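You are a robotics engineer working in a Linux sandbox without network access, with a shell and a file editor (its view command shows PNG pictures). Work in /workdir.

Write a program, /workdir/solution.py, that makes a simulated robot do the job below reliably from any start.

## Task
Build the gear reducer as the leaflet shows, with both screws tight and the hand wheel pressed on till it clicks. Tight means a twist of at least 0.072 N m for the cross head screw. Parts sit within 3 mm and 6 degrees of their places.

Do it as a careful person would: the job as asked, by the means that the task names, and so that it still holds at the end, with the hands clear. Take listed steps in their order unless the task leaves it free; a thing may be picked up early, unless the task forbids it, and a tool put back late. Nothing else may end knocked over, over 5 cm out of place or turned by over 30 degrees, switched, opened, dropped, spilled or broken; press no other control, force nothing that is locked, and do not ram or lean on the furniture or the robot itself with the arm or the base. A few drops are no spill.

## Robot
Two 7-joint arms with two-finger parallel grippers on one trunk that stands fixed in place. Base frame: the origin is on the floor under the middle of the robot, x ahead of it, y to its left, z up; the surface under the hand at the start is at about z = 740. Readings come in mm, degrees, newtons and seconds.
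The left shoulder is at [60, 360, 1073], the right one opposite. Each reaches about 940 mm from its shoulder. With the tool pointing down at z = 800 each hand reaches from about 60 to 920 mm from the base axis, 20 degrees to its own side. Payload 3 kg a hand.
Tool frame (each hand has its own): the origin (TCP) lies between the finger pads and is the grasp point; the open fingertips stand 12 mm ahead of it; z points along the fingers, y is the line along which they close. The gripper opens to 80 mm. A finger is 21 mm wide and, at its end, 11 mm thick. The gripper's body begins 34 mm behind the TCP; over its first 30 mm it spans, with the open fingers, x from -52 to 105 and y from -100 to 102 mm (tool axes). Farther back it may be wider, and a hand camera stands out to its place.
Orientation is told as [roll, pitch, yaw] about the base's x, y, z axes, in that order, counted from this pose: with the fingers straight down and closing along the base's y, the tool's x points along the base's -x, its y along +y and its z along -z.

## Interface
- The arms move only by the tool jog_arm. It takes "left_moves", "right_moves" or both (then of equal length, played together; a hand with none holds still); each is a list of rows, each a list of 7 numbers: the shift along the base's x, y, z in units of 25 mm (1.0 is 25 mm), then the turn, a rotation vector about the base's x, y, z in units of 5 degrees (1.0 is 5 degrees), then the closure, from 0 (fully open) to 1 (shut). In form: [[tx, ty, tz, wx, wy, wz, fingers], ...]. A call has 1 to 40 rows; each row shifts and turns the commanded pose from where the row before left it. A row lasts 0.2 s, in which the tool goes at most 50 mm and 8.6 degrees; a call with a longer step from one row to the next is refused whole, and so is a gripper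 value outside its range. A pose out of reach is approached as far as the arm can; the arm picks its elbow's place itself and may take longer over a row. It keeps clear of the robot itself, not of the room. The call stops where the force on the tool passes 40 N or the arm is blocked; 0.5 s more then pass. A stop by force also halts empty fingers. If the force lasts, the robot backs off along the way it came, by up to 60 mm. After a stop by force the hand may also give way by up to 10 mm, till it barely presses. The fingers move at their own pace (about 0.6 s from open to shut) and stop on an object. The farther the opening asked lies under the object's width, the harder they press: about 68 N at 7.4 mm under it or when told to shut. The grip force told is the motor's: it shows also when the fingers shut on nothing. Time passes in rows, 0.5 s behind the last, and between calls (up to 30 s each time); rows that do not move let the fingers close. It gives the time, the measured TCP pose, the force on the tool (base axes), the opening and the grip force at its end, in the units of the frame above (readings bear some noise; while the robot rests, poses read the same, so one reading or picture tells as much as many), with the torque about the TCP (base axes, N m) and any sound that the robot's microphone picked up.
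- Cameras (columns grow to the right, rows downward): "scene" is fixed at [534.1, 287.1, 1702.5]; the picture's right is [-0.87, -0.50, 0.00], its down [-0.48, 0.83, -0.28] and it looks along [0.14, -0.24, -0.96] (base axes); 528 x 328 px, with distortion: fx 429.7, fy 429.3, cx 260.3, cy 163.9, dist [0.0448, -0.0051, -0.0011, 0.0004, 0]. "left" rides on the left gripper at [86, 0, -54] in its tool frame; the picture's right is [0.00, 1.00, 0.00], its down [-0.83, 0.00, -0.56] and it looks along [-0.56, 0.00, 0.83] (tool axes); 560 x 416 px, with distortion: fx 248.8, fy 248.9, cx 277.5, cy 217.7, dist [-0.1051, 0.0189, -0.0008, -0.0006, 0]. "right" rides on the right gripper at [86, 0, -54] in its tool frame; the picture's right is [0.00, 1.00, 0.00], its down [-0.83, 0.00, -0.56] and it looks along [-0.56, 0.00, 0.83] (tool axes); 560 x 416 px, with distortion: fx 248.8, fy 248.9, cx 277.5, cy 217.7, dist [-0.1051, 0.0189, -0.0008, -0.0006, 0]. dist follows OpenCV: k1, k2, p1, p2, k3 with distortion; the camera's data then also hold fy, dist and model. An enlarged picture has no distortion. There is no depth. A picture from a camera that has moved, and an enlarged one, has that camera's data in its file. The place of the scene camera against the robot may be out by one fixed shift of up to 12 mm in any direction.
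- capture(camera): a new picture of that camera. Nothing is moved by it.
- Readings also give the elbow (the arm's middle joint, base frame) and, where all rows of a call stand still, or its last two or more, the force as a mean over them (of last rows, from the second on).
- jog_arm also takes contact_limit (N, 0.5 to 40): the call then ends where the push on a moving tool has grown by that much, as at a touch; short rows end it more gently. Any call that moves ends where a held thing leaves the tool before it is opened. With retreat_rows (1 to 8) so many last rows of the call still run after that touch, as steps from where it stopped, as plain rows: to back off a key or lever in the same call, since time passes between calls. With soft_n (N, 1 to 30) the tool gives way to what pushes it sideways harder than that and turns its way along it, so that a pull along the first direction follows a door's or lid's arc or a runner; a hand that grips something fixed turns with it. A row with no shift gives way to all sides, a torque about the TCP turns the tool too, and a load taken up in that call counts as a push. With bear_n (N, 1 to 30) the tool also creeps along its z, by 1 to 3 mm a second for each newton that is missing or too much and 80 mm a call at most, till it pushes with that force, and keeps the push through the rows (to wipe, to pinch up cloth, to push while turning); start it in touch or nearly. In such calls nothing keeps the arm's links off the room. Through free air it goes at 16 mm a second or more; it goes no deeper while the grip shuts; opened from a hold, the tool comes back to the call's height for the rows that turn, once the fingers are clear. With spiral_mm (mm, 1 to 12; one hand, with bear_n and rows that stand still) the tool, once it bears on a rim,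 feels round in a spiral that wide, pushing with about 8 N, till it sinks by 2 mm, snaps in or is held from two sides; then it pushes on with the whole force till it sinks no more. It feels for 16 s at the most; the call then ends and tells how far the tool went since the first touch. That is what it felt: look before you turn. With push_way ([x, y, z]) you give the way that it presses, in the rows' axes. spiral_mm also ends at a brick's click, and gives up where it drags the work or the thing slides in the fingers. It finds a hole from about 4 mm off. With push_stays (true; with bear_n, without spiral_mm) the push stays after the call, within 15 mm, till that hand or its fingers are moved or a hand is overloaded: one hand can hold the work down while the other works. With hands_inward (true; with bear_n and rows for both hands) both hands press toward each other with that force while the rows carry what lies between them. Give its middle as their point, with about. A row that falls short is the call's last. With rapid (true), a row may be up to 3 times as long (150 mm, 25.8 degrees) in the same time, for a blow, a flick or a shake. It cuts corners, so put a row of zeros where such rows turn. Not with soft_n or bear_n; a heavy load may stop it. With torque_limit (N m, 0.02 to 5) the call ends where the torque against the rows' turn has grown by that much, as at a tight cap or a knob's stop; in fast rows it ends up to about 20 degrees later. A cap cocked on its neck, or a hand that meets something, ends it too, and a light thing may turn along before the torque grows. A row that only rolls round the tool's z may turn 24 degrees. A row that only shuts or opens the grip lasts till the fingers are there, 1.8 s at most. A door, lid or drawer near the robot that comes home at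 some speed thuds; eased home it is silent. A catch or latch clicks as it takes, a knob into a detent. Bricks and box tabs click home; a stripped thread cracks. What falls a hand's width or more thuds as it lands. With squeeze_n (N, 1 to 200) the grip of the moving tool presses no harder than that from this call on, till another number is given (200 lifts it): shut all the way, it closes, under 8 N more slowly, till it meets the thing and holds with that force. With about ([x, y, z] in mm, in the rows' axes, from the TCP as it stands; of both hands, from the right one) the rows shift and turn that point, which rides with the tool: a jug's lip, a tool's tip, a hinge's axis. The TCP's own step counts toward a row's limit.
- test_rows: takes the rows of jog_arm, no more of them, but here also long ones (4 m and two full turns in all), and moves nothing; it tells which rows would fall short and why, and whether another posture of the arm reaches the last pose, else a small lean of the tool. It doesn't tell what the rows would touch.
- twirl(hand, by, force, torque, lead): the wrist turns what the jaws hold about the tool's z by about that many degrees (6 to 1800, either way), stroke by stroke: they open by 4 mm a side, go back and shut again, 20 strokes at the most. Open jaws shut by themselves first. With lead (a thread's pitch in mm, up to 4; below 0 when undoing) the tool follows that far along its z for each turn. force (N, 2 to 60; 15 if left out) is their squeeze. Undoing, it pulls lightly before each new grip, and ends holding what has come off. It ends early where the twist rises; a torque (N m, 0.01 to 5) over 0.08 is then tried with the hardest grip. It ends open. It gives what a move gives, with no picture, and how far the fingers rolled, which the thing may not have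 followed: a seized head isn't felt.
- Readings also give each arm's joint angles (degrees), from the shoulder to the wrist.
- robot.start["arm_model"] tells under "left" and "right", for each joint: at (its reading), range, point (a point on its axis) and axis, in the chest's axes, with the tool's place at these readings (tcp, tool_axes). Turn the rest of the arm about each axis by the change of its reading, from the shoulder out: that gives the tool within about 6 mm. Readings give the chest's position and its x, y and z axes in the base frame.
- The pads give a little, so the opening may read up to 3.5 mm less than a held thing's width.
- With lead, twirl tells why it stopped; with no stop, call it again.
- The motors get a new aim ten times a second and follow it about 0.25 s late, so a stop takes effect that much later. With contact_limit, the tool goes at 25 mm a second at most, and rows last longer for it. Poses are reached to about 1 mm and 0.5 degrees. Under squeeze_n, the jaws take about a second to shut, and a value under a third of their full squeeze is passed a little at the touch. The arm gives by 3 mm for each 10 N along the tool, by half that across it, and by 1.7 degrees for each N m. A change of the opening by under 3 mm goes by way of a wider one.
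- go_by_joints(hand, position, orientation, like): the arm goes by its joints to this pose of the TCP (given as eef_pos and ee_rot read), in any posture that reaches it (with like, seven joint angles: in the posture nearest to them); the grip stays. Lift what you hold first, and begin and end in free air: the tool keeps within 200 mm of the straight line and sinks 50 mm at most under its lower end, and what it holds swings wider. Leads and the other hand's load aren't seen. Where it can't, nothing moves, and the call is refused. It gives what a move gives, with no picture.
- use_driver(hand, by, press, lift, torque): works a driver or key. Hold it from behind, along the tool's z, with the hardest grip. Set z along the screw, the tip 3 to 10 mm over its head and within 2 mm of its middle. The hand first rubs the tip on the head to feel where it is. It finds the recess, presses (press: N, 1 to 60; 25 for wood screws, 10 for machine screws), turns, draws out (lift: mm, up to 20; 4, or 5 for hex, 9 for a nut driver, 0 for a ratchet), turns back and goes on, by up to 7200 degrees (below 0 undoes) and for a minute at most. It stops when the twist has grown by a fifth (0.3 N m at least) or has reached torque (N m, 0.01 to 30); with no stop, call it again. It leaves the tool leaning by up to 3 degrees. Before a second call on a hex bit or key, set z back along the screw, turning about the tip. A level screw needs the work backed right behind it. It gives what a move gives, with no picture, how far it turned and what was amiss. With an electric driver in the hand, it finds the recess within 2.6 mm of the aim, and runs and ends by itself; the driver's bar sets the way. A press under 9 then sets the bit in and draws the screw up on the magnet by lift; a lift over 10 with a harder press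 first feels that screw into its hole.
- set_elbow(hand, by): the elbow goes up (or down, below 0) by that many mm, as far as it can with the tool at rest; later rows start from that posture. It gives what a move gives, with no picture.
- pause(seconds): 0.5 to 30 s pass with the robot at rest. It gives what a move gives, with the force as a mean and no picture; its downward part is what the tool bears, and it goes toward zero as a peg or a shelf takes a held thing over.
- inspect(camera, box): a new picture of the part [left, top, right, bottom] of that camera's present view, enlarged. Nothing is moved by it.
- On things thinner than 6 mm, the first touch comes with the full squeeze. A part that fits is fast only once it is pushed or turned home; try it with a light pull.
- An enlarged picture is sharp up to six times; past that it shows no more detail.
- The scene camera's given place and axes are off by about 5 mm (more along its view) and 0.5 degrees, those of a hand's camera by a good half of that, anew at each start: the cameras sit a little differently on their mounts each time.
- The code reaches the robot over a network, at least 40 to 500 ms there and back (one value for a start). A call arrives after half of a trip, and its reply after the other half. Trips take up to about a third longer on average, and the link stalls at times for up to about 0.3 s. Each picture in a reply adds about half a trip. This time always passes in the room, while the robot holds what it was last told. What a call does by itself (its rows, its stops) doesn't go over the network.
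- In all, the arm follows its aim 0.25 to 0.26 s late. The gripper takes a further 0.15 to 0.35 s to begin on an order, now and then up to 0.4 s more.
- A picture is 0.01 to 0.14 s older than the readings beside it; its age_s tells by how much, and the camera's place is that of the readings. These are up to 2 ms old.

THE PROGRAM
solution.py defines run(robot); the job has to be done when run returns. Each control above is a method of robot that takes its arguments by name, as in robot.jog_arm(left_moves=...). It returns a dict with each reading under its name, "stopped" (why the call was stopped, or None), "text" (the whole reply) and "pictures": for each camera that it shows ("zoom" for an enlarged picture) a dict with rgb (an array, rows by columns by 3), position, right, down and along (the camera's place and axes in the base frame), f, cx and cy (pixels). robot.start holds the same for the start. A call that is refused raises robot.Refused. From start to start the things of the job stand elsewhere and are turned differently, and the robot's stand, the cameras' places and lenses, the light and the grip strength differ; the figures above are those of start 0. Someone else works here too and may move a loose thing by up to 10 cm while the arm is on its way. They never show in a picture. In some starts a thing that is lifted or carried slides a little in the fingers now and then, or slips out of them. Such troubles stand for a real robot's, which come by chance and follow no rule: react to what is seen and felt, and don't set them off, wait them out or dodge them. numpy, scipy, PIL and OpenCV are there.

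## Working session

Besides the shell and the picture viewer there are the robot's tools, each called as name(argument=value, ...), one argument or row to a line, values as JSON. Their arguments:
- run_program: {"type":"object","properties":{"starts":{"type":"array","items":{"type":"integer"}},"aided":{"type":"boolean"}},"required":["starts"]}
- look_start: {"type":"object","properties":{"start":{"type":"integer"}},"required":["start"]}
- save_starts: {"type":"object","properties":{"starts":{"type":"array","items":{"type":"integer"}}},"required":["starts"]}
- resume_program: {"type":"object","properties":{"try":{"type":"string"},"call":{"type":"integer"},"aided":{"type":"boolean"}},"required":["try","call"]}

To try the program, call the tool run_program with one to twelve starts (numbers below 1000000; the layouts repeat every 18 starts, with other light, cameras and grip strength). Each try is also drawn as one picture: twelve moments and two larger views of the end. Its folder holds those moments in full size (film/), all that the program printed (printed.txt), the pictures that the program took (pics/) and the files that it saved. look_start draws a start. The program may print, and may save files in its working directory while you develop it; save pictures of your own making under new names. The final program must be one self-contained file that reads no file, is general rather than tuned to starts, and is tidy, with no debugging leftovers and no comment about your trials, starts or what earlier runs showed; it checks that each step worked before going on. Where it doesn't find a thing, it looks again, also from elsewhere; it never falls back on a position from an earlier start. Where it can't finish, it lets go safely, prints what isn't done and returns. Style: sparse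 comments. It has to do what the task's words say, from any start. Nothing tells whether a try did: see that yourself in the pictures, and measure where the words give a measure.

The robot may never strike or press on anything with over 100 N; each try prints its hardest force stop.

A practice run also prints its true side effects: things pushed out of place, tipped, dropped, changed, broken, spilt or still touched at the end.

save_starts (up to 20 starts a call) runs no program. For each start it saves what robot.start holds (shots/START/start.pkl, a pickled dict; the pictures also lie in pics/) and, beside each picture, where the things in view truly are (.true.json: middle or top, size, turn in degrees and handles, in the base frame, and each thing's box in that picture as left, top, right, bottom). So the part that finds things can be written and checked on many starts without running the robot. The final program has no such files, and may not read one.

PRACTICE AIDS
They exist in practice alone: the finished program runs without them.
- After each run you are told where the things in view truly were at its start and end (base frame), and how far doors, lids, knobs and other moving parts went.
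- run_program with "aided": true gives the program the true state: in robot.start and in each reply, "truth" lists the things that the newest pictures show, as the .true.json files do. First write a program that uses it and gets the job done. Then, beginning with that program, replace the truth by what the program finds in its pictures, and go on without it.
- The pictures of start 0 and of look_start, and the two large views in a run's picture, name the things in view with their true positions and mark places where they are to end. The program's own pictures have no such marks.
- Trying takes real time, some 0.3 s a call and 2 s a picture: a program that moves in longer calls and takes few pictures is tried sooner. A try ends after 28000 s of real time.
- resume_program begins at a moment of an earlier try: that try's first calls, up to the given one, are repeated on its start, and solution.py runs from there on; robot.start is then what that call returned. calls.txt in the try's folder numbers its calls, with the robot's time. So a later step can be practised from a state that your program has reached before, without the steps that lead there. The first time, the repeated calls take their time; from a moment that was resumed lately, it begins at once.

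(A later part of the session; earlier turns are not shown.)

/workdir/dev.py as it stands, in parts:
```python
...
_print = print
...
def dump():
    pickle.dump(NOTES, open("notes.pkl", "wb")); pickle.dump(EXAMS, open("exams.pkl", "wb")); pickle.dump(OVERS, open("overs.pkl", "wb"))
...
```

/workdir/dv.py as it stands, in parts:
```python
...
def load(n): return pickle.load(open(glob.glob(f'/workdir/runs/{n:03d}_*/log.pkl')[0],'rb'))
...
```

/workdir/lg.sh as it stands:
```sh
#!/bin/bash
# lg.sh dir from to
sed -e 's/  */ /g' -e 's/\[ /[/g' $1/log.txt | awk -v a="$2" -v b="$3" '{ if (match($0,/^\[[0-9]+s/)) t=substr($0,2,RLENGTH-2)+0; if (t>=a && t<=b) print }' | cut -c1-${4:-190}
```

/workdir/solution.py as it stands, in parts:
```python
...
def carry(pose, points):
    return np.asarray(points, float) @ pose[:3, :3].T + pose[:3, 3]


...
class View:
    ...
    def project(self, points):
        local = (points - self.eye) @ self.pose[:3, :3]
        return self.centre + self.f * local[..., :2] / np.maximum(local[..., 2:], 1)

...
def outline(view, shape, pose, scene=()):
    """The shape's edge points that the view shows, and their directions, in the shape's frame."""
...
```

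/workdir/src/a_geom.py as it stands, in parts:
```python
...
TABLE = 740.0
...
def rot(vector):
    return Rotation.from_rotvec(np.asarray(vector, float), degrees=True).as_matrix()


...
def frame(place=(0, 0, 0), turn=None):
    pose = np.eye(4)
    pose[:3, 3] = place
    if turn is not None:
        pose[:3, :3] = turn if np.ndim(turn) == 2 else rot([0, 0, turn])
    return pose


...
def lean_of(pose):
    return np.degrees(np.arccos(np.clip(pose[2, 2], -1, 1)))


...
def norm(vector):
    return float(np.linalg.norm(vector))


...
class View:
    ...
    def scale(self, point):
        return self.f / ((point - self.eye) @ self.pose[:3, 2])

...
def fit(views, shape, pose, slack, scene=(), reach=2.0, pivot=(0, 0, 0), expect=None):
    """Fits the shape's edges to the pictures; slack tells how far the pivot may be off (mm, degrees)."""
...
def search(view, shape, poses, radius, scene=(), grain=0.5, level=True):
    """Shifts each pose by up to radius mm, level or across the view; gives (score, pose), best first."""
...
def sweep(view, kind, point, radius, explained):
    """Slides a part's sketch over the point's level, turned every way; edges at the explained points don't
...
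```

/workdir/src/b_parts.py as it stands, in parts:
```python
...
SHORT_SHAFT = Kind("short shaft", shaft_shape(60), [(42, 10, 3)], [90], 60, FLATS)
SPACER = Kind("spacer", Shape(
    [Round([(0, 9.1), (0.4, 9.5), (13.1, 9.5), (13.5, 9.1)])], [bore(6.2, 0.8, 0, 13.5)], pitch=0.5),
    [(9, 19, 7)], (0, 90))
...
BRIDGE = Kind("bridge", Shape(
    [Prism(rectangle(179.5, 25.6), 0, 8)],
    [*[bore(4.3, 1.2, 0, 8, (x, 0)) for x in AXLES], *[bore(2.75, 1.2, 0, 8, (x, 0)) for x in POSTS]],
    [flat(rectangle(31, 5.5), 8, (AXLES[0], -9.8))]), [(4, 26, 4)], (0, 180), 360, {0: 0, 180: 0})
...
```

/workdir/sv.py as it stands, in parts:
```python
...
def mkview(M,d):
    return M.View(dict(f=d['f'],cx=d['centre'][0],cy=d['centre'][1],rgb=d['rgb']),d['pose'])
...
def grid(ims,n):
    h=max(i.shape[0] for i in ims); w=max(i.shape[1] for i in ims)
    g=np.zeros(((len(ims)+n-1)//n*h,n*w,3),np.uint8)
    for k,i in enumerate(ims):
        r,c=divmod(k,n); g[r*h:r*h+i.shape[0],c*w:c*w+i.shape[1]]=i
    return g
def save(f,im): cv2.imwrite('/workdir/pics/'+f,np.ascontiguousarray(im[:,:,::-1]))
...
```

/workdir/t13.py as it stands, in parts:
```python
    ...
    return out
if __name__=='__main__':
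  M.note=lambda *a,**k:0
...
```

```bash
cd /workdir; for s in 3 4 5 6; do echo "== $s"; grep -v "slipped out of the fingers" runs/032_start$s/printed.txt | grep '^\[' | awk -v s=$s '{t=substr($1,2)+0; if ((s==3&&t<120)||(s==4&&t<480)||(s==5&&t<415)||(s==6&&t<600)) print}' | cut -c1-170; done; ./lg.sh runs/032_start3 85 225 170 | grep -v suspect
```

```text
== 3
[76s] SLIP bush [744.6, 206.4, 852.0]
[85s] EXAM 0 bush [742.0, 161.0, 748.0] tilt 180 from last 45 suspects [1] err [ 1.2 -0.7]
[103s] Trying again: the bush is not where it was.
[115s] EXAM 1 bush [764.0, 66.0, 748.0] tilt 180 from last 97 suspects [2, 175] err [ 0.9 -0.8]
== 4
[88s] Trying again: the bush is not where it was.
[98s] EXAM 0 bush [776.0, 182.0, 748.0] tilt 0 from last 74 suspects [6] err [2.2 0. ]
[125s] SLIP bush [778.5, 181.8, 802.6]
[134s] EXAM 1 bush [776.0, 182.0, 748.0] tilt 0 from last 3 suspects [6] err None
[134s] FAILED fitting the bush bush not made out
[193s] SLIP bush [723.6, 216.4, 857.4]
[201s] EXAM 2 bush [761.0, 210.0, 748.0] tilt 180 from last 38 suspects [17] err [  32. -180.]
[201s] FAILED fitting the bush bush not made out
[231s] SLIP input shaft [768.3, 298.7, 879.0]
[239s] EXAM 3 input shaft [744.0, 296.0, 745.0] tilt 90 from last 24 suspects [1, 173, 106] err [0.3 0.7]
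[296s] Trying again: the input shaft is not seen in its place.
[308s] EXAM 4 input shaft [705.0, 80.0, 783.0] tilt 0 from last 3 suspects [17, 37, 86] err [0.4 0.3]
[344s] SLIP short shaft [798.6, 338.7, 911.0]
[351s] EXAM 5 short shaft [798.0, 341.0, 786.0] tilt 0 from last 2 suspects [251, 233] err None
[351s] FAILED fitting the short shaft short shaft not made out
[378s] Trying again: the left hand met something.
[400s] SLIP short shaft [706.5, -4.7, 830.7]
[416s] EXAM 6 short shaft [707.0, -3.0, 774.0] tilt 0 from last 2 suspects [14, 114, 79] err [2.  0.3]
[470s] Trying again: the spacer is not seen in its place.
== 5
[81s] SLIP bush [636.2, 122.4, 795.4]
[90s] EXAM 0 bush [635.0, 121.0, 754.0] tilt 0 from last 2 suspects [5] err [6.1 0. ]
[90s] FAILED fitting the bush bush not made out
[157s] SLIP bush [676.4, 71.6, 820.2]
[166s] EXAM 1 bush [677.0, 73.0, 762.0] tilt 0 from last 2 suspects [8, 65] err [1.8 0.7]
[216s] SLIP input shaft [843.3, 403.7, 839.2]
[225s] EXAM 2 input shaft [843.0, 404.0, 783.0] tilt 0 from last 0 suspects [64, 314] err [1.5 0.1]
[293s] SLIP short shaft [653.8, 86.0, 842.8]
[303s] EXAM 3 short shaft [655.0, 86.0, 780.0] tilt 1 from last 1 suspects [16, 96, 67] err [1.8 0.1]
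[339s] SLIP short shaft [677.8, 55.5, 838.7]
[347s] EXAM 4 short shaft [671.0, 54.0, 792.0] tilt 0 from last 7 suspects [18, 101, 27] err None
[347s] FAILED fitting the short shaft short shaft not made out
[400s] Trying again: the spacer is not seen in its place.
[413s] EXAM 5 spacer [673.0, 49.0, 772.0] tilt 31 from last 2 suspects [] err [ 1.2 -0.1]
== 6
[88s] SLIP bush [649.5, 62.7, 817.8]
[103s] EXAM 0 bush [647.0, 64.0, 758.0] tilt 14 from last 3 suspects [6, 66] err [1.3 0.2]
[219s] SLIP bush [640.5, -16.5, 797.5]
[234s] EXAM 1 bush [639.0, -16.0, 758.0] tilt 16 from last 2 suspects [6, 60] err [1.  0.7]
[311s] SLIP input shaft [733.9, 174.3, 888.1]
[320s] EXAM 2 input shaft [724.0, 146.0, 745.0] tilt 90 from last 30 suspects [2, 200, 72] err [ 0.8 -1.3]
[447s] SLIP short shaft [860.2, 303.6, 824.4]
[457s] EXAM 3 short shaft [860.0, 303.0, 774.0] tilt 0 from last 1 suspects [288, 278] err [  2.4 179.7]
[509s] EXAM 4 short shaft [657.0, 475.0, 745.0] tilt 90 from last 30 suspects [3, 23] err [0.6 0.1]
[584s] SLIP spacer [633.6, -32.3, 864.5]
[594s] EXAM 5 spacer [632.0, -34.0, 764.0] tilt 29 from last 2 suspects [9, 224] err [1.4 0.4]
[85s #40] made out bush [(np.float64(0.72), 1050, 179), (np.float64(0.7), 1048, 179), (np.float64(0.7), 1048, 179)]
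[85s #40] n014 examine 0 bush 0.72 [742.94 160.5 749.74] 179.35
[85s #40] n015 examine 0 bush 0.72 [742.94 160.5 749.74] 179.35
 truth [([742.0, 161.0, 748.0], 95.0, 180)]
[103s #42] n016 locate bush 0.04 0.04 [1.91 5.64 -0.06 0.53 -0.83 0.05]
!!!!! Trying again: the bush is not where it was.
[115s #49] made out bush [(np.float64(0.57), 1034, 178), (np.float64(0.57), 1025, 179), (np.float64(0.65), 1024, 179)]
[115s #49] n017 examine 1 bush 0.65 [764.6 65.61 748.77] 179.23
[115s #49] n018 examine 1 bush 0.65 [764.6 65.61 748.77] 179.23
 truth [([764.0, 66.0, 748.0], 92.0, 180)]
[130s #51] n019 locate bush 0.59 0.73 [0.61 -0.6 0.97 1.61 -0.22 -0.03]
[133s #52] pick bush left 100.03 -96.79 [-3.12 0.37 0. ] 35.36 [3. -0. 9.] 13.00 179.14
[138s #55] gripped 17.90 [-1.1 0.2 2. ] -1.96
[139s #57] n020 in hand bush 0.54 0.65 [1.9 0.02 -0.8 0.33 0.35 -0.14]
[139s #57] set down 127.51 [660.13 395.58 757.18] 177.00
!!!!! FAILED fitting the bush bush GONE
[165s #67] ===== fitting the bush
[168s #69] n021 locate bush 0.61 0.94 [-0.9 -0.75 1.02 -0.21 -0.07 0.09]
[170s #70] pick bush left 3.30 10.17 [0. -0. 0.] 122.64 [0. 0. 9.] 13.00 0.00
[175s #73] gripped 18.20 [0.1 0.2 0.7] 0.51
[181s #76] n022 in hand bush 0.53 0.93 [-0.13 -0.01 0.38 0.19 0.12 0. ]
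[181s #77] n023 base 0.63 0.77 [-1.41 -1.12 -2.33 -0.1 0.11 -0.1 ]
[186s #79] bear 5 [1.37 0.35 2.66 -0.06 -0.34 0.23] [0.2 -1.1 3.8]
[188s #80] bear 6 [1.07 0.45 2.66 0.16 -0.14 0.33] [1.1 0.7 4.1]
[190s #81] bear 10 [1.47 0.55 2.66 -0.12 -0.13 -0.17] [1.3 -0.6 8.8]
[192s #83] n024 in hand bush 0.54 0.93 [0.22 0.01 -0.13 -0.01 0.57 0.01]
[192s #83] landed [-0.77 0.84 2.8 -0.44 0.4 0.02]
[196s #86] n025 base 0.66 0.79 [1.67 -0.62 2.18 -0.13 0.22 0.12]
[196s #86] n026 lift bush 0.67 0.90 0.00 [-0.14 0.17 0.36 0.02 -0.15 0. ]
[196s #86] ===== fitting the bush
[200s #88] n027 locate bush 0.63 0.94 [0.26 -1.24 -1.32 0.05 0.22 0.23]
[201s #89] pick bush left 4.75 -19.47 [0. -0. 0.] 125.36 [0. 0. 9.] 13.00 0.00
[206s #92] gripped 18.40 [0.8 0.2 0.7] -0.73
 at [729.4, 337.4, 841.8] [0.0, 0.2, -20.8] F [-0.6, 0.0, -0.2] T [0.01, 0.02, -0.02] 0.0
!!!!! Trying again: the bush slipped out of the fingers.
!!!!! FAILED fitting the bush bush GONE
[220s #99] ===== fitting the input shaft
[224s #101] n028 locate input shaft 0.56 0.72 [-0.75 0.71 0.24 0.22 0.17 1.64]
```

View /workdir/runs/032_start3/film.png

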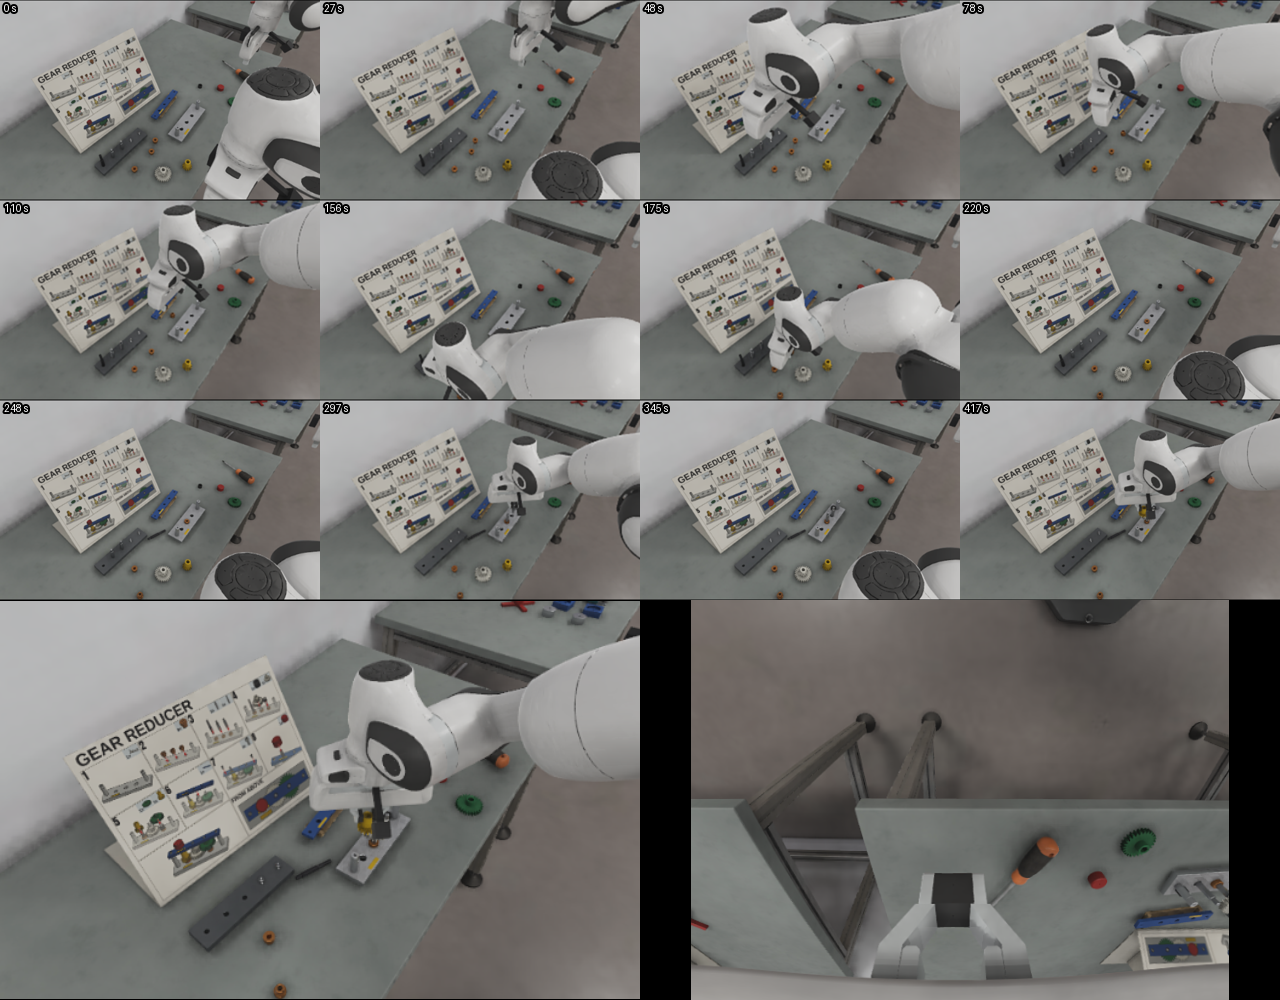

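```bash
cd /workdir && sed -n 55,68p runs/032_start3/calls.txt; ls runs/032_start3/pics | head -80 | tr '\n' ' '
```

```text
55 134.0 s jog_arm
56 135.6 s jog_arm
57 137.8 s jog_arm
58 139.3 s jog_arm
59 139.4 s inspect
60 148.4 s jog_arm
61 150.6 s jog_arm
62 152.8 s jog_arm
63 154.5 s jog_arm
64 156.3 s jog_arm
65 158.5 s jog_arm
66 161.7 s jog_arm
67 161.7 s capture
68 164.9 s jog_arm
000_left.json 000_left.png 000_right.json 000_right.png 000_scene.json 000_scene.png 003_zoom.json 003_zoom.png 007_zoom.json 007_zoom.png 011_right.json 011_right.png 012_zoom.json 012_zoom.png 013_zoom.json 013_zoom.png 014_zoom.json 014_zoom.png 016_zoom.json 016_zoom.png 017_zoom.json 017_zoom.png 019_zoom.json 019_zoom.png 020_zoom.json 020_zoom.png 021_zoom.json 021_zoom.png 022_zoom.json 022_zoom.png 025_right.json 025_right.png 029_left.json 029_left.png 030_zoom.json 030_zoom.png 031_zoom.json 031_zoom.png 035_zoom.json 035_zoom.png 049_left.json 049_left.png 051_zoom.json 051_zoom.png 054_zoom.json 054_zoom.png 057_zoom.json 057_zoom.png 061_left.json 061_left.png 063_zoom.json 063_zoom.png 065_zoom.json 065_zoom.png 068_zoom.json 068_zoom.png 075_zoom.json 075_zoom.png 085_left.json 085_left.png 088_scene.json 088_scene.png 090_zoom.json 090_zoom.png 098_zoom.json 098_zoom.png 099_zoom.json 099_zoom.png 106_zoom.json 106_zoom.png 109_zoom.json 109_zoom.png 112_zoom.json 112_zoom.png 124_left.json 124_left.png 126_scene.json 126_scene.png 128_zoom.json 128_zoom.png 
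```

```bash
cd /workdir && cat > ex.py <<'EOF'
from sv import *
import solution as M
from solution import *
import time
M.note=lambda *a,**k:0
KINDS={k.name:k for k in vars(M).values() if isinstance(k,Kind)}
def exams(pat='runs/03[2-9]*'):
    for f in sorted(glob.glob(pat+'/exams.pkl')):
        for i,e in enumerate(pickle.load(open(f,'rb'))):
            e['id']=f"{f.split('/')[1].replace('_start','s')[1:]}e{i}"; e['K']=KINDS[e['kind']]
            e['V']=[mkview(M,v) for v in e['views']]; e['S']=[(KINDS[k].shape,p) for k,p in e['scene']]
            yield e
def draw(e,pose,txt='',scale=0.6):
    ims=[]
    for v in e['V']:
        im=v.rgb.copy()
        if pose is not None:
            p,_=outline(v,e['K'].shape,pose,e['S'])
            for u,w in v.project(carry(pose,p)): cv2.circle(im,(int(u*16),int(w*16)),12,(255,0,255),-1,cv2.LINE_AA,4)
        ims.append(im)
    im=cv2.resize(np.hstack(ims),None,fx=scale,fy=scale,interpolation=cv2.INTER_AREA)
    cv2.putText(im,e['id']+' '+txt,(3,14),0,0.45,(255,255,0),1); return im
if __name__=='__main__':
    ims=[draw(e,e['found'],e['kind'],0.66) for e in exams() if e['id'] in sys.argv[1:]]
    save('a.png',grid(ims,2))
EOF
python3 ex.py 32s4e1 32s4e5 32s4e11 32s5e0 32s5e4 32s5e10 32s6e3 32s6e15; grep -h "made out" runs/032_start[456]/log.txt | sed 's/np.float64//g' | cut -c1-150
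```

```text
[98s #43]  made out bush [((0.4), 949, 45), ((0.45), 928, 37), ((0.76), 922, 1)]
[134s #57]  made out bush [((0.47), 925, 9), ((0.48), 926, 9), ((0.55), 928, 1)]
!!!!! FAILED fitting the bush bush not made out
[201s #90]  made out bush [((0.68), 1061, 179), ((0.67), 1060, 179), ((0.75), 940, 1)]
!!!!! FAILED fitting the bush bush not made out
[239s #106]  made out input shaft [((0.55), 1028, 135), ((0.55), 1044, 90), ((0.75), 1045, 91)]
[308s #135]  made out input shaft [((0.5), 1015, 83), ((0.47), 945, 86), ((0.79), 918, 0), ((0.62), 915, 2), ((0.79), 918, 0)]
[351s #149]  made out short shaft [((0.09), 804, 28), ((0.1), 805, 151), ((0.24), 868, 32), ((0.18), 869, 149), ((0.21), 865, 149), ((0.21), 867, 31)]
!!!!! FAILED fitting the short shaft short shaft not made out
[416s #175]  made out short shaft [((0.33), 852, 100), ((0.33), 851, 80), ((0.32), 868, 78), ((0.33), 853, 101), ((0.38), 801, 3), ((0.39), 862, 176),
[483s #200]  made out spacer [((0.21), 999, 153), ((0.22), 1058, 167), ((0.26), 988, 134), ((0.55), 809, 2), ((0.8), 803, 0)]
[553s #219]  made out double gear [((0.35), 1268, 6), ((0.41), 1245, 8), ((0.8), 1296, 1), ((0.41), 1298, 1), ((0.79), 1296, 1)]
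[608s #234]  made out pinion [((0.38), 746, 13), ((0.37), 721, 7), ((0.62), 715, 1)]
[786s #288]  made out output gear [((0.94), 1079, 0), ((0.93), 1074, 0), ((0.93), 1081, 0)]
[932s #331]  made out bridge [((0.56), 1960, 1), ((0.56), 1960, 1), ((0.56), 1960, 1)]
!!!!! FAILED fitting the bridge bridge not made out
[1021s #364]  made out screw [((0.65), 517, 174), ((0.69), 517, 174)]
[1070s #383]  made out screw [((0.34), 640, 80), ((0.9), 517, 180), ((0.91), 517, 180)]
[1099s #399]  made out screw [((0.29), 641, 75), ((0.61), 518, 175), ((0.67), 514, 179)]
[1126s #408]  made out screw [((0.44), 533, 159), ((0.88), 516, 180), ((0.88), 515, 180)]
[1230s #459]  made out hand wheel [((0.66), 834, 1), ((0.66), 833, 1), ((0.66), 833, 1)]
[90s #46]  made out bush [((0.69), 804, 5), ((0.66), 795, 5), ((0.69), 794, 5), ((0.69), 793, 5), ((0.66), 801, 3)]
!!!!! FAILED fitting the bush bush not made out
[166s #79]  made out bush [((0.78), 932, 1), ((0.79), 932, 1), ((0.79), 930, 1), ((0.27), 767, 6), ((0.26), 770, 3)]
[225s #111]  made out input shaft [((0.56), 913, 180), ((0.77), 945, 0), ((0.77), 945, 0)]
[303s #144]  made out short shaft [((0.2), 138, 9), ((0.15), 141, 171), ((0.22), 241, 140), ((0.19), 237, 41), ((0.18), 205, 26), ((0.24), 210, 156), 
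[347s #159]  made out short shaft [((0.37), 895, 99), ((0.36), 896, 82), ((0.48), 918, 90), ((0.46), 918, 91), ((0.46), 845, 90), ((0.48), 918, 90), (
!!!!! FAILED fitting the short shaft short shaft not made out
[413s #184]  made out spacer [((0.8), 1004, 149), ((0.8), 1005, 149), ((0.8), 1004, 149), ((0.36), 910, 5), ((0.39), 1064, 9)]
[474s #201]  made out spacer [((0.61), 994, 36), ((0.6), 993, 36), ((0.6), 993, 144), ((0.35), 1009, 5), ((0.33), 1067, 1)]
[656s #268]  made out spacer [((0.84), 1003, 146), ((0.84), 1002, 146), ((0.83), 1002, 34), ((0.36), 912, 2), ((0.3), 1068, 4)]
[737s #296]  made out spacer [((0.6), 1007, 32), ((0.6), 1007, 149), ((0.6), 1006, 31), ((0.33), 915, 4), ((0.32), 1067, 6)]
[822s #322]  made out spacer [((0.28), 1067, 4), ((0.88), 1004, 31), ((0.88), 1004, 149), ((0.4), 951, 13), ((0.33), 1068, 2)]
[938s #356]  made out double gear [((0.28), 782, 123)]
!!!!! FAILED fitting the double gear double gear not made out
[103s #42]  made out bush [((0.79), 926, 14), ((0.79), 926, 14), ((0.79), 926, 14), ((0.52), 923, 13), ((0.46), 794, 18)]
[234s #97]  made out bush [((0.83), 922, 17), ((0.84), 922, 17), ((0.83), 921, 17), ((0.45), 809, 11), ((0.53), 924, 8)]
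[320s #130]  made out input shaft [((0.8), 1014, 89), ((0.8), 1014, 89), ((0.8), 1014, 89)]
[457s #184]  made out short shaft [((0.73), 767, 0), ((0.77), 767, 180), ((0.78), 767, 180), ((0.73), 767, 0), ((0.73), 767, 0), ((0.77), 767, 180)]
[509s #204]  made out short shaft [((0.68), 910, 90), ((0.63), 910, 90)]
[594s #239]  made out spacer [((0.81), 1052, 151), ((0.81), 1053, 29), ((0.81), 1052, 151), ((0.39), 733, 6), ((0.32), 699, 6)]
[762s #289]  made out double gear [((0.85), 1368, 0), ((0.71), 1371, 0)]
[889s #329]  made out pinion [((0.4), 383, 155), ((0.42), 382, 148), ((0.48), 660, 109), ((0.79), 648, 1), ((0.79), 648, 1)]
[981s #352]  made out output gear [((0.9), 717, 180), ((0.9), 717, 180), ((0.88), 981, 1), ((0.89), 980, 1), ((0.39), 994, 1)]
[1045s #368]  made out bridge [((0.75), 1988, 1), ((0.9), 1989, 0), ((0.9), 1989, 0)]
[1083s #374]  made out bridge [((0.91), 1989, 1), ((0.91), 1989, 1), ((0.91), 1989, 1)]
[1121s #380]  made out bridge [((0.92), 1986, 0), ((0.92), 1986, 0), ((0.92), 1986, 0)]
[1159s #386]  made out bridge [((0.9), 1990, 1), ((0.9), 1990, 1), ((0.9), 1990, 1)]
[1197s #392]  made out bridge [((0.91), 1991, 0), ((0.91), 1991, 0), ((0.91), 1991, 0)]
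[1274s #411]  made out screw [((0.35), 394, 90), ((0.38), 619, 67), ((0.36), 446, 27), ((0.66), 626, 6), ((0.68), 622, 4)]
[1332s #427]  made out screw [((0.35), 544, 139), ((0.36), 674, 36), ((0.52), 691, 62)]
!!!!! FAILED fitting the screw screw not made out
[1387s #444]  made out hand wheel [((0.45), 730, 83), ((0.48), 802, 92), ((0.65), 718, 89)]
[1431s #463]  made out hand wheel [((0.72), 827, 1), ((0.72), 827, 1), ((0.72), 828, 1)]
```

View /workdir/pics/a.png

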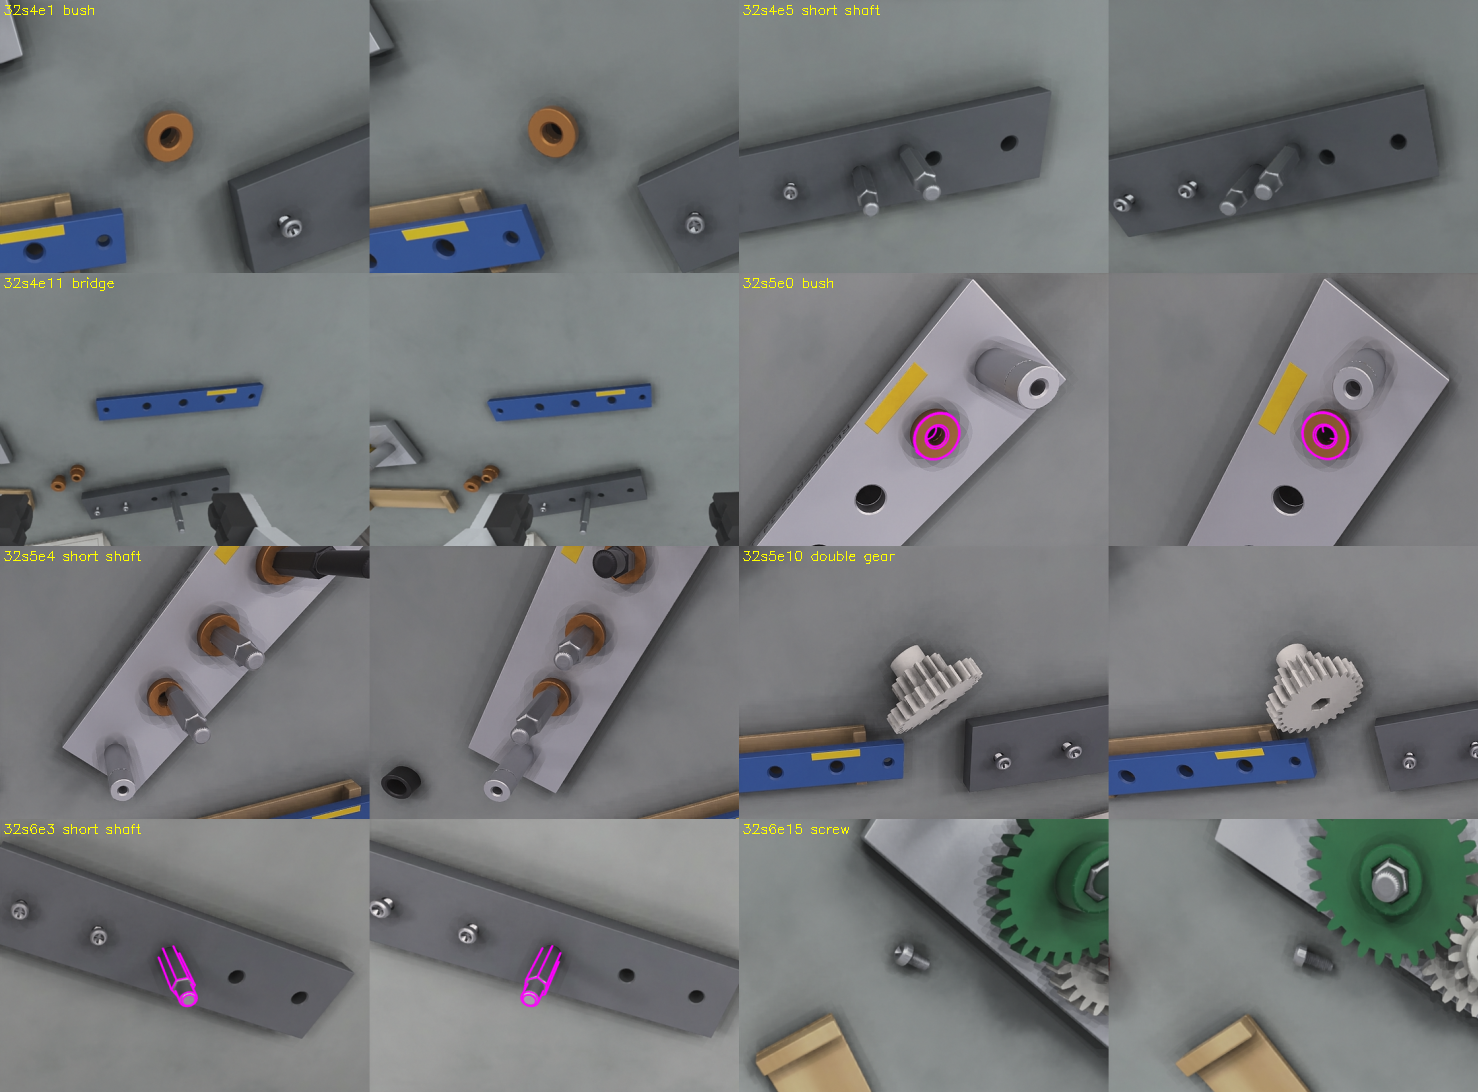

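```bash
cd /workdir && cat > oracle.py <<'EOF'
from ex import *
import os
def oracle(e):
    K,t=e['K'],e['stray']; c=np.array(t['centre']); V=e['V']
    best=[]
    az=range(0,360,10) if t['tilt'] not in (0,180) or K is BRIDGE else [0]
    poses=[frame(c,rot([0,0,a])@rot([0,t['tilt'],0]))@frame(turn=s)@frame(-K.middle) for a in az for s in (range(0,360,10) if K is BRIDGE and t['tilt'] not in (0,180) else [0])]
    if K is BRIDGE: poses+=[frame(c,rot([0,0,t['yaw']+d])@rot([t['tilt'],0,0]))@frame(-K.middle) for d in (0,)]
    for v in V:
      for sc,p in search(v,K.sketch,poses,5,e['S'],grain=0.7*K.grain,level=False)[:3]:
        p=search(v,K.shape,[p@frame(turn=s) for s in K.turns],1.5,e['S'])[0][1]
        f=fit(V,K.shape,p,[2,2,2,4,4,4],e['S'],2,K.middle)
        fs=[fit([w],K.shape,f.pose,[3,3,3,2,2,2],e['S'],1.5,K.middle) for w in V]
        best.append((np.mean([x.support for x in fs])-norm(carry(f.pose,K.middle)-c)/100,f,fs))
    return max(best,key=lambda b:b[0])
if __name__=='__main__':
    O=pickle.load(open('oracle.pkl','rb')) if os.path.exists('oracle.pkl') else {}
    for e in exams():
        if e['id'] in O or not e.get('stray'): continue
        s,f,fs=oracle(e); K=e['K']; c=np.array(e['stray']['centre'])
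        O[e['id']]=f.pose
        M._print(e['id'],K.name,e['stray']['tilt'],round(lean_of(f.pose)),f'joint {f.support:.2f}',(carry(f.pose,K.middle)-c).round(1),'mono',[round(float(x.support),2) for x in fs],[round(float((carry(x.pose,K.middle)-c)[2]),1) for x in fs],flush=True)
    pickle.dump(O,open('oracle.pkl','wb'))
EOF
time python3 oracle.py
```

```text
32s3e0 bush 180 179 joint 0.72 [ 0.9 -0.5  1.7] mono [0.82, 0.79] [1.3, 0.5]
32s3e1 bush 180 179 joint 0.65 [ 0.6 -0.4  0.8] mono [0.85, 0.52] [1.0, -1.5]
32s4e0 bush 0 1 joint 0.76 [0.1 2.1 3. ] mono [0.83, 0.82] [0.5, -0.2]
32s4e1 bush 0 1 joint 0.56 [-0.4 -0.5  1.2] mono [0.83, 0.83] [-0.3, 0.3]
32s4e2 bush 180 179 joint 0.67 [ 0.3 -0.8  2.5] mono [0.77, 0.81] [-0.7, -1.8]
32s4e3 input shaft 90 90 joint 0.75 [0.1 0.4 0.3] mono [0.72, 0.8] [0.7, -1.0]
32s4e4 input shaft 0 0 joint 0.79 [-0.2 -0.3 -0. ] mono [0.89, 0.81] [-4.2, -5.8]
32s4e5 short shaft 0 0 joint 0.79 [0.4 1.5 0.4] mono [0.8, 0.82] [0.3, -0.4]
32s4e6 short shaft 0 0 joint 0.65 [ 0.5 -0.7 -1.6] mono [0.63, 0.73] [-4.5, -0.8]
32s4e7 spacer 0 0 joint 0.80 [ 0.1  0.3 -0.5] mono [0.74, 0.81] [-2.0, -1.3]
32s4e8 double gear 0 1 joint 0.79 [ 0.8 -0.5  0.8] mono [0.82, 0.83] [1.6, 1.2]
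32s4e9 pinion 0 0 joint 0.60 [ 0.  -0.4 -0.5] mono [0.83, 0.85] [1.3, 1.7]
32s4e10 output gear 0 0 joint 0.94 [-0.9  0.4 -0.3] mono [0.95, 0.93] [-0.9, -1.7]
32s4e11 bridge 0 1 joint 0.56 [ 0.1 -0.2 -0. ] mono [0.92, 0.92] [0.1, 0.4]
32s4e12 screw 180 179 joint 0.63 [-1.5 -0.  -2.1] mono [0.58, 0.86] [-5.0, -3.1]
32s4e13 screw 180 180 joint 0.91 [ 0.8  2.4 -0.8] mono [0.9, 0.91] [1.8, 0.2]
32s4e14 screw 180 176 joint 0.55 [-0.5  0.2 -0.6] mono [0.9, 0.89] [0.5, 0.5]
32s4e15 screw 180 180 joint 0.89 [-1.7 -1.3 -1.5] mono [0.87, 0.9] [0.2, -1.6]
32s4e16 hand wheel 0 1 joint 0.66 [ 0.6  0.3 -0.6] mono [0.83, 0.84] [-1.7, -1.7]
32s5e0 bush 0 4 joint 0.68 [ 1.7 -1.3 -2.6] mono [0.87, 0.85] [0.5, 1.1]
32s5e1 bush 0 1 joint 0.79 [-0.5 -0.1  1.7] mono [0.87, 0.87] [1.7, 1.0]
32s5e2 input shaft 0 2 joint 0.59 [-0.4 -0.3  0. ] mono [0.81, 0.77] [-4.4, -5.2]
32s5e3 short shaft 1 1 joint 0.72 [ 0.2 -1.2 -0.2] mono [0.79, 0.81] [1.0, -0.2]
32s5e4 short shaft 0 0 joint 0.79 [-0.4  0.8  0.9] mono [0.82, 0.85] [-1.1, -1.3]
32s5e5 spacer 31 31 joint 0.80 [ 0.6  1.  -0.2] mono [0.88, 0.88] [-1.8, -3.2]
32s5e6 spacer 33 32 joint 0.59 [-0.3  0.1 -0.4] mono [0.87, 0.85] [-1.6, -4.3]
32s5e7 spacer 35 35 joint 0.84 [-0.5 -1.5  0.9] mono [0.85, 0.9] [-0.6, -1.8]
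32s5e8 spacer 32 32 joint 0.60 [-1.8 -0.5 -0.2] mono [0.88, 0.88] [-0.9, -2.7]
32s5e9 spacer 32 31 joint 0.87 [-0.5  0.1 -2.6] mono [0.88, 0.88] [-1.5, -1.9]
32s5e10 double gear 125 125 joint 0.63 [-0.3  0.7 -1.1] mono [0.82, 0.82] [-1.1, -0.8]
32s6e0 bush 14 14 joint 0.80 [0.1 0.8 1. ] mono [0.76, 0.8] [0.8, 0.0]
32s6e1 bush 16 17 joint 0.83 [ 0.8 -0.1  0.6] mono [0.83, 0.86] [-0.0, -0.0]
32s6e2 input shaft 90 89 joint 0.79 [ 0.1 -0.5  1.1] mono [0.79, 0.91] [-0.9, -0.6]
32s6e3 short shaft 0 0 joint 0.74 [ 2.2 -0.7 -1.3] mono [0.77, 0.77] [-0.9, -1.2]
32s6e4 short shaft 90 90 joint 0.72 [ 1.2 -0.8 -0.7] mono [0.84, 0.82] [-5.7, 1.8]
32s6e5 spacer 29 29 joint 0.81 [0.9 0.  1.1] mono [0.86, 0.83] [-0.8, -2.8]
32s6e6 double gear 0 2 joint 0.42 [-0.8  2.  -0.5] mono [0.41, 0.44] [1.0, -1.0]
32s6e7 pinion 0 1 joint 0.78 [ 0.4 -0.1 -0.7] mono [0.8, 0.83] [1.0, 1.2]
32s6e8 output gear 0 1 joint 0.88 [ 1.5 -1.3  0.6] mono [0.92, 0.9] [-0.3, -0.5]
32s6e9 bridge 0 0 joint 0.90 [ 1.  -0.8  1.9] mono [0.92, 0.91] [1.2, 0.4]
32s6e10 bridge 0 1 joint 0.91 [ 1.3 -0.4  1.2] mono [0.93, 0.91] [1.3, 0.4]
32s6e11 bridge 0 0 joint 0.92 [ 0.7 -0.8  1.7] mono [0.92, 0.92] [0.9, 0.6]
32s6e12 bridge 0 1 joint 0.90 [ 1.4 -0.4  0.5] mono [0.92, 0.91] [1.0, 0.2]
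32s6e13 bridge 0 0 joint 0.91 [ 0.4 -1.1  1.4] mono [0.91, 0.91] [0.9, 0.5]
32s6e14 screw 0 5 joint 0.64 [ 1.  -0.5 -0.1] mono [0.85, 0.81] [-1.4, -2.0]
32s6e15 screw 78 79 joint 0.67 [1.8 1.2 0.2] mono [0.61, 0.72] [-4.5, -1.3]
32s6e16 hand wheel 90 89 joint 0.66 [ 0.1 -0.6  1.2] mono [0.89, 0.87] [-2.2, -1.4]
32s6e17 hand wheel 0 1 joint 0.73 [-0.6 -1.4  2. ] mono [0.86, 0.87] [-0.9, -0.7]
real	6m40.094s
user	6m1.962s
sys	0m12.705s
```

```bash
cd /workdir && cat > t27.py <<'EOF'
from ex import *
O=pickle.load(open('oracle.pkl','rb'))
def good(K,pose,true,view):
    a,b=carry(pose,K.middle),carry(true,K.middle)
    d=norm(view.project(a)-view.project(b))/view.scale(b)
    c=pose[:3,2]@true[:3,2]
    if K in (SHORT_SHAFT,SPACER): c=abs(c)
    if K is BRIDGE: c=min(c,pose[:3,0]@true[:3,0])
    return d<4+K.size/30 and c>np.cos(np.radians(22)) and abs(a[2]-b[2])<24
for n,e in enumerate(exams()):
    if e['id'] not in O or n%2!=int(sys.argv[1]): continue
    K,views,scene,point,top=e['K'],e['V'],e['S'],e['point'],e['top']; t0=time.time()
    guesses=[]
    for view, other in (views, views[::-1]):
        explained = [carry(pose, outline(view, shape, pose, scene)[0]) for shape, pose in scene]
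        for level in np.arange(TABLE + 6, top + 12, 30) + min(K.radius, K.height) / 2:
            found = sweep(view, K, np.array([*point[:2], level]), 38, np.concatenate([np.zeros((0, 3)), *explained]))
            guesses += [(evidence, pose, view, other) for evidence, pose in found]
    guesses.sort(key=lambda g:-g[0]); tried=[]; rank=None
    for ev,pose,view,other in guesses:
        ends = carry(pose, [K.middle, K.middle + [0, 0, 15], K.middle + [15 * (K is BRIDGE), 0, 0]])
        if not tried or np.abs(ends-np.array(tried)).max((1,2)).min()>5:
            tried.append(ends)
            if good(K,pose,O[e['id']],view): rank=len(tried); break
    M._print(e['id'],K.name,e['stray']['tilt'],'rank',rank,'of',len(guesses),f'ev {ev:.1f} top {guesses[0][0]:.1f} {time.time()-t0:.1f}s',flush=True)
EOF
export OMP_NUM_THREADS=1 OPENBLAS_NUM_THREADS=1; (python3 t27.py 0 > o0.txt & python3 t27.py 1 > o1.txt; wait); sort o0.txt o1.txt
```

```text
32s3e0 bush 180 rank 1 of 1144 ev 9.6 top 9.6 3.8s
32s3e1 bush 180 rank 1 of 1144 ev 9.5 top 9.5 3.5s
32s4e0 bush 0 rank 1 of 1144 ev 9.7 top 9.7 3.7s
32s4e1 bush 0 rank 1 of 1144 ev 9.9 top 9.9 3.2s
32s4e10 output gear 0 rank 1 of 1248 ev 8.5 top 8.5 1.7s
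32s4e11 bridge 0 rank 1 of 8700 ev 11.7 top 11.7 14.4s
32s4e12 screw 180 rank 6 of 1144 ev 4.2 top 4.8 3.1s
32s4e13 screw 180 rank 5 of 1144 ev 5.2 top 6.4 3.1s
32s4e14 screw 180 rank 5 of 1144 ev 5.4 top 6.5 3.1s
32s4e15 screw 180 rank 8 of 1144 ev 5.3 top 7.8 3.0s
32s4e16 hand wheel 0 rank 1 of 1144 ev 9.2 top 9.2 1.9s
32s4e2 bush 180 rank 2 of 1144 ev 9.9 top 10.0 3.8s
32s4e3 input shaft 90 rank 1 of 2834 ev 7.3 top 7.3 5.7s
32s4e4 input shaft 0 rank 3 of 8502 ev 5.4 top 5.8 17.2s
32s4e5 short shaft 0 rank 15 of 6552 ev 3.9 top 6.1 12.2s
32s4e6 short shaft 0 rank 14 of 6552 ev 3.6 top 4.0 12.9s
32s4e7 spacer 0 rank 23 of 3432 ev 5.8 top 7.1 14.2s
32s4e8 double gear 0 rank 1 of 5408 ev 4.3 top 4.3 9.2s
32s4e9 pinion 0 rank 1 of 1144 ev 6.6 top 6.6 1.5s
32s5e0 bush 0 rank 5 of 3432 ev 7.4 top 7.9 9.0s
32s5e1 bush 0 rank 1 of 1144 ev 9.1 top 9.1 3.2s
32s5e10 double gear 125 rank 1 of 1352 ev 5.3 top 5.3 2.2s
32s5e2 input shaft 0 rank 2 of 8502 ev 7.2 top 7.2 14.7s
32s5e3 short shaft 1 rank 59 of 8736 ev 3.3 top 4.8 15.7s
32s5e4 short shaft 0 rank 44 of 6552 ev 3.6 top 4.6 10.8s
32s5e5 spacer 31 rank 1 of 3432 ev 6.5 top 6.5 11.4s
32s5e6 spacer 33 rank 1 of 3432 ev 6.4 top 6.4 11.8s
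32s5e7 spacer 35 rank 1 of 3432 ev 6.5 top 6.5 11.8s
32s5e8 spacer 32 rank 4 of 3432 ev 6.1 top 6.2 10.6s
32s5e9 spacer 32 rank 13 of 3432 ev 5.5 top 6.0 11.3s
32s6e0 bush 14 rank 5 of 3432 ev 7.2 top 7.7 8.0s
32s6e1 bush 16 rank 16 of 3432 ev 7.0 top 8.2 7.8s
32s6e10 bridge 0 rank 1 of 26100 ev 10.3 top 10.3 40.5s
32s6e11 bridge 0 rank 1 of 34800 ev 10.1 top 10.1 50.0s
32s6e12 bridge 0 rank 1 of 34800 ev 10.7 top 10.7 50.9s
32s6e13 bridge 0 rank 1 of 34800 ev 10.5 top 10.5 44.4s
32s6e14 screw 0 rank None of 4576 ev 1.0 top 4.0 14.0s
32s6e15 screw 78 rank 5 of 2288 ev 3.9 top 4.4 5.4s
32s6e16 hand wheel 90 rank 2 of 1144 ev 6.6 top 7.3 1.8s
32s6e17 hand wheel 0 rank 1 of 1144 ev 9.4 top 9.4 1.3s
32s6e2 input shaft 90 rank 1 of 2834 ev 7.4 top 7.4 4.7s
32s6e3 short shaft 0 rank 8 of 4368 ev 4.0 top 5.9 5.7s
32s6e4 short shaft 90 rank 1 of 2184 ev 4.7 top 4.7 2.9s
32s6e5 spacer 29 rank 1 of 3432 ev 8.6 top 8.6 11.2s
32s6e6 double gear 0 rank 1 of 1352 ev 7.5 top 7.5 1.4s
32s6e7 pinion 0 rank 65 of 4576 ev 2.5 top 3.3 8.7s
32s6e8 output gear 0 rank 10 of 3744 ev 4.8 top 5.3 4.7s
32s6e9 bridge 0 rank 1 of 34800 ev 10.7 top 10.7 56.3s
```

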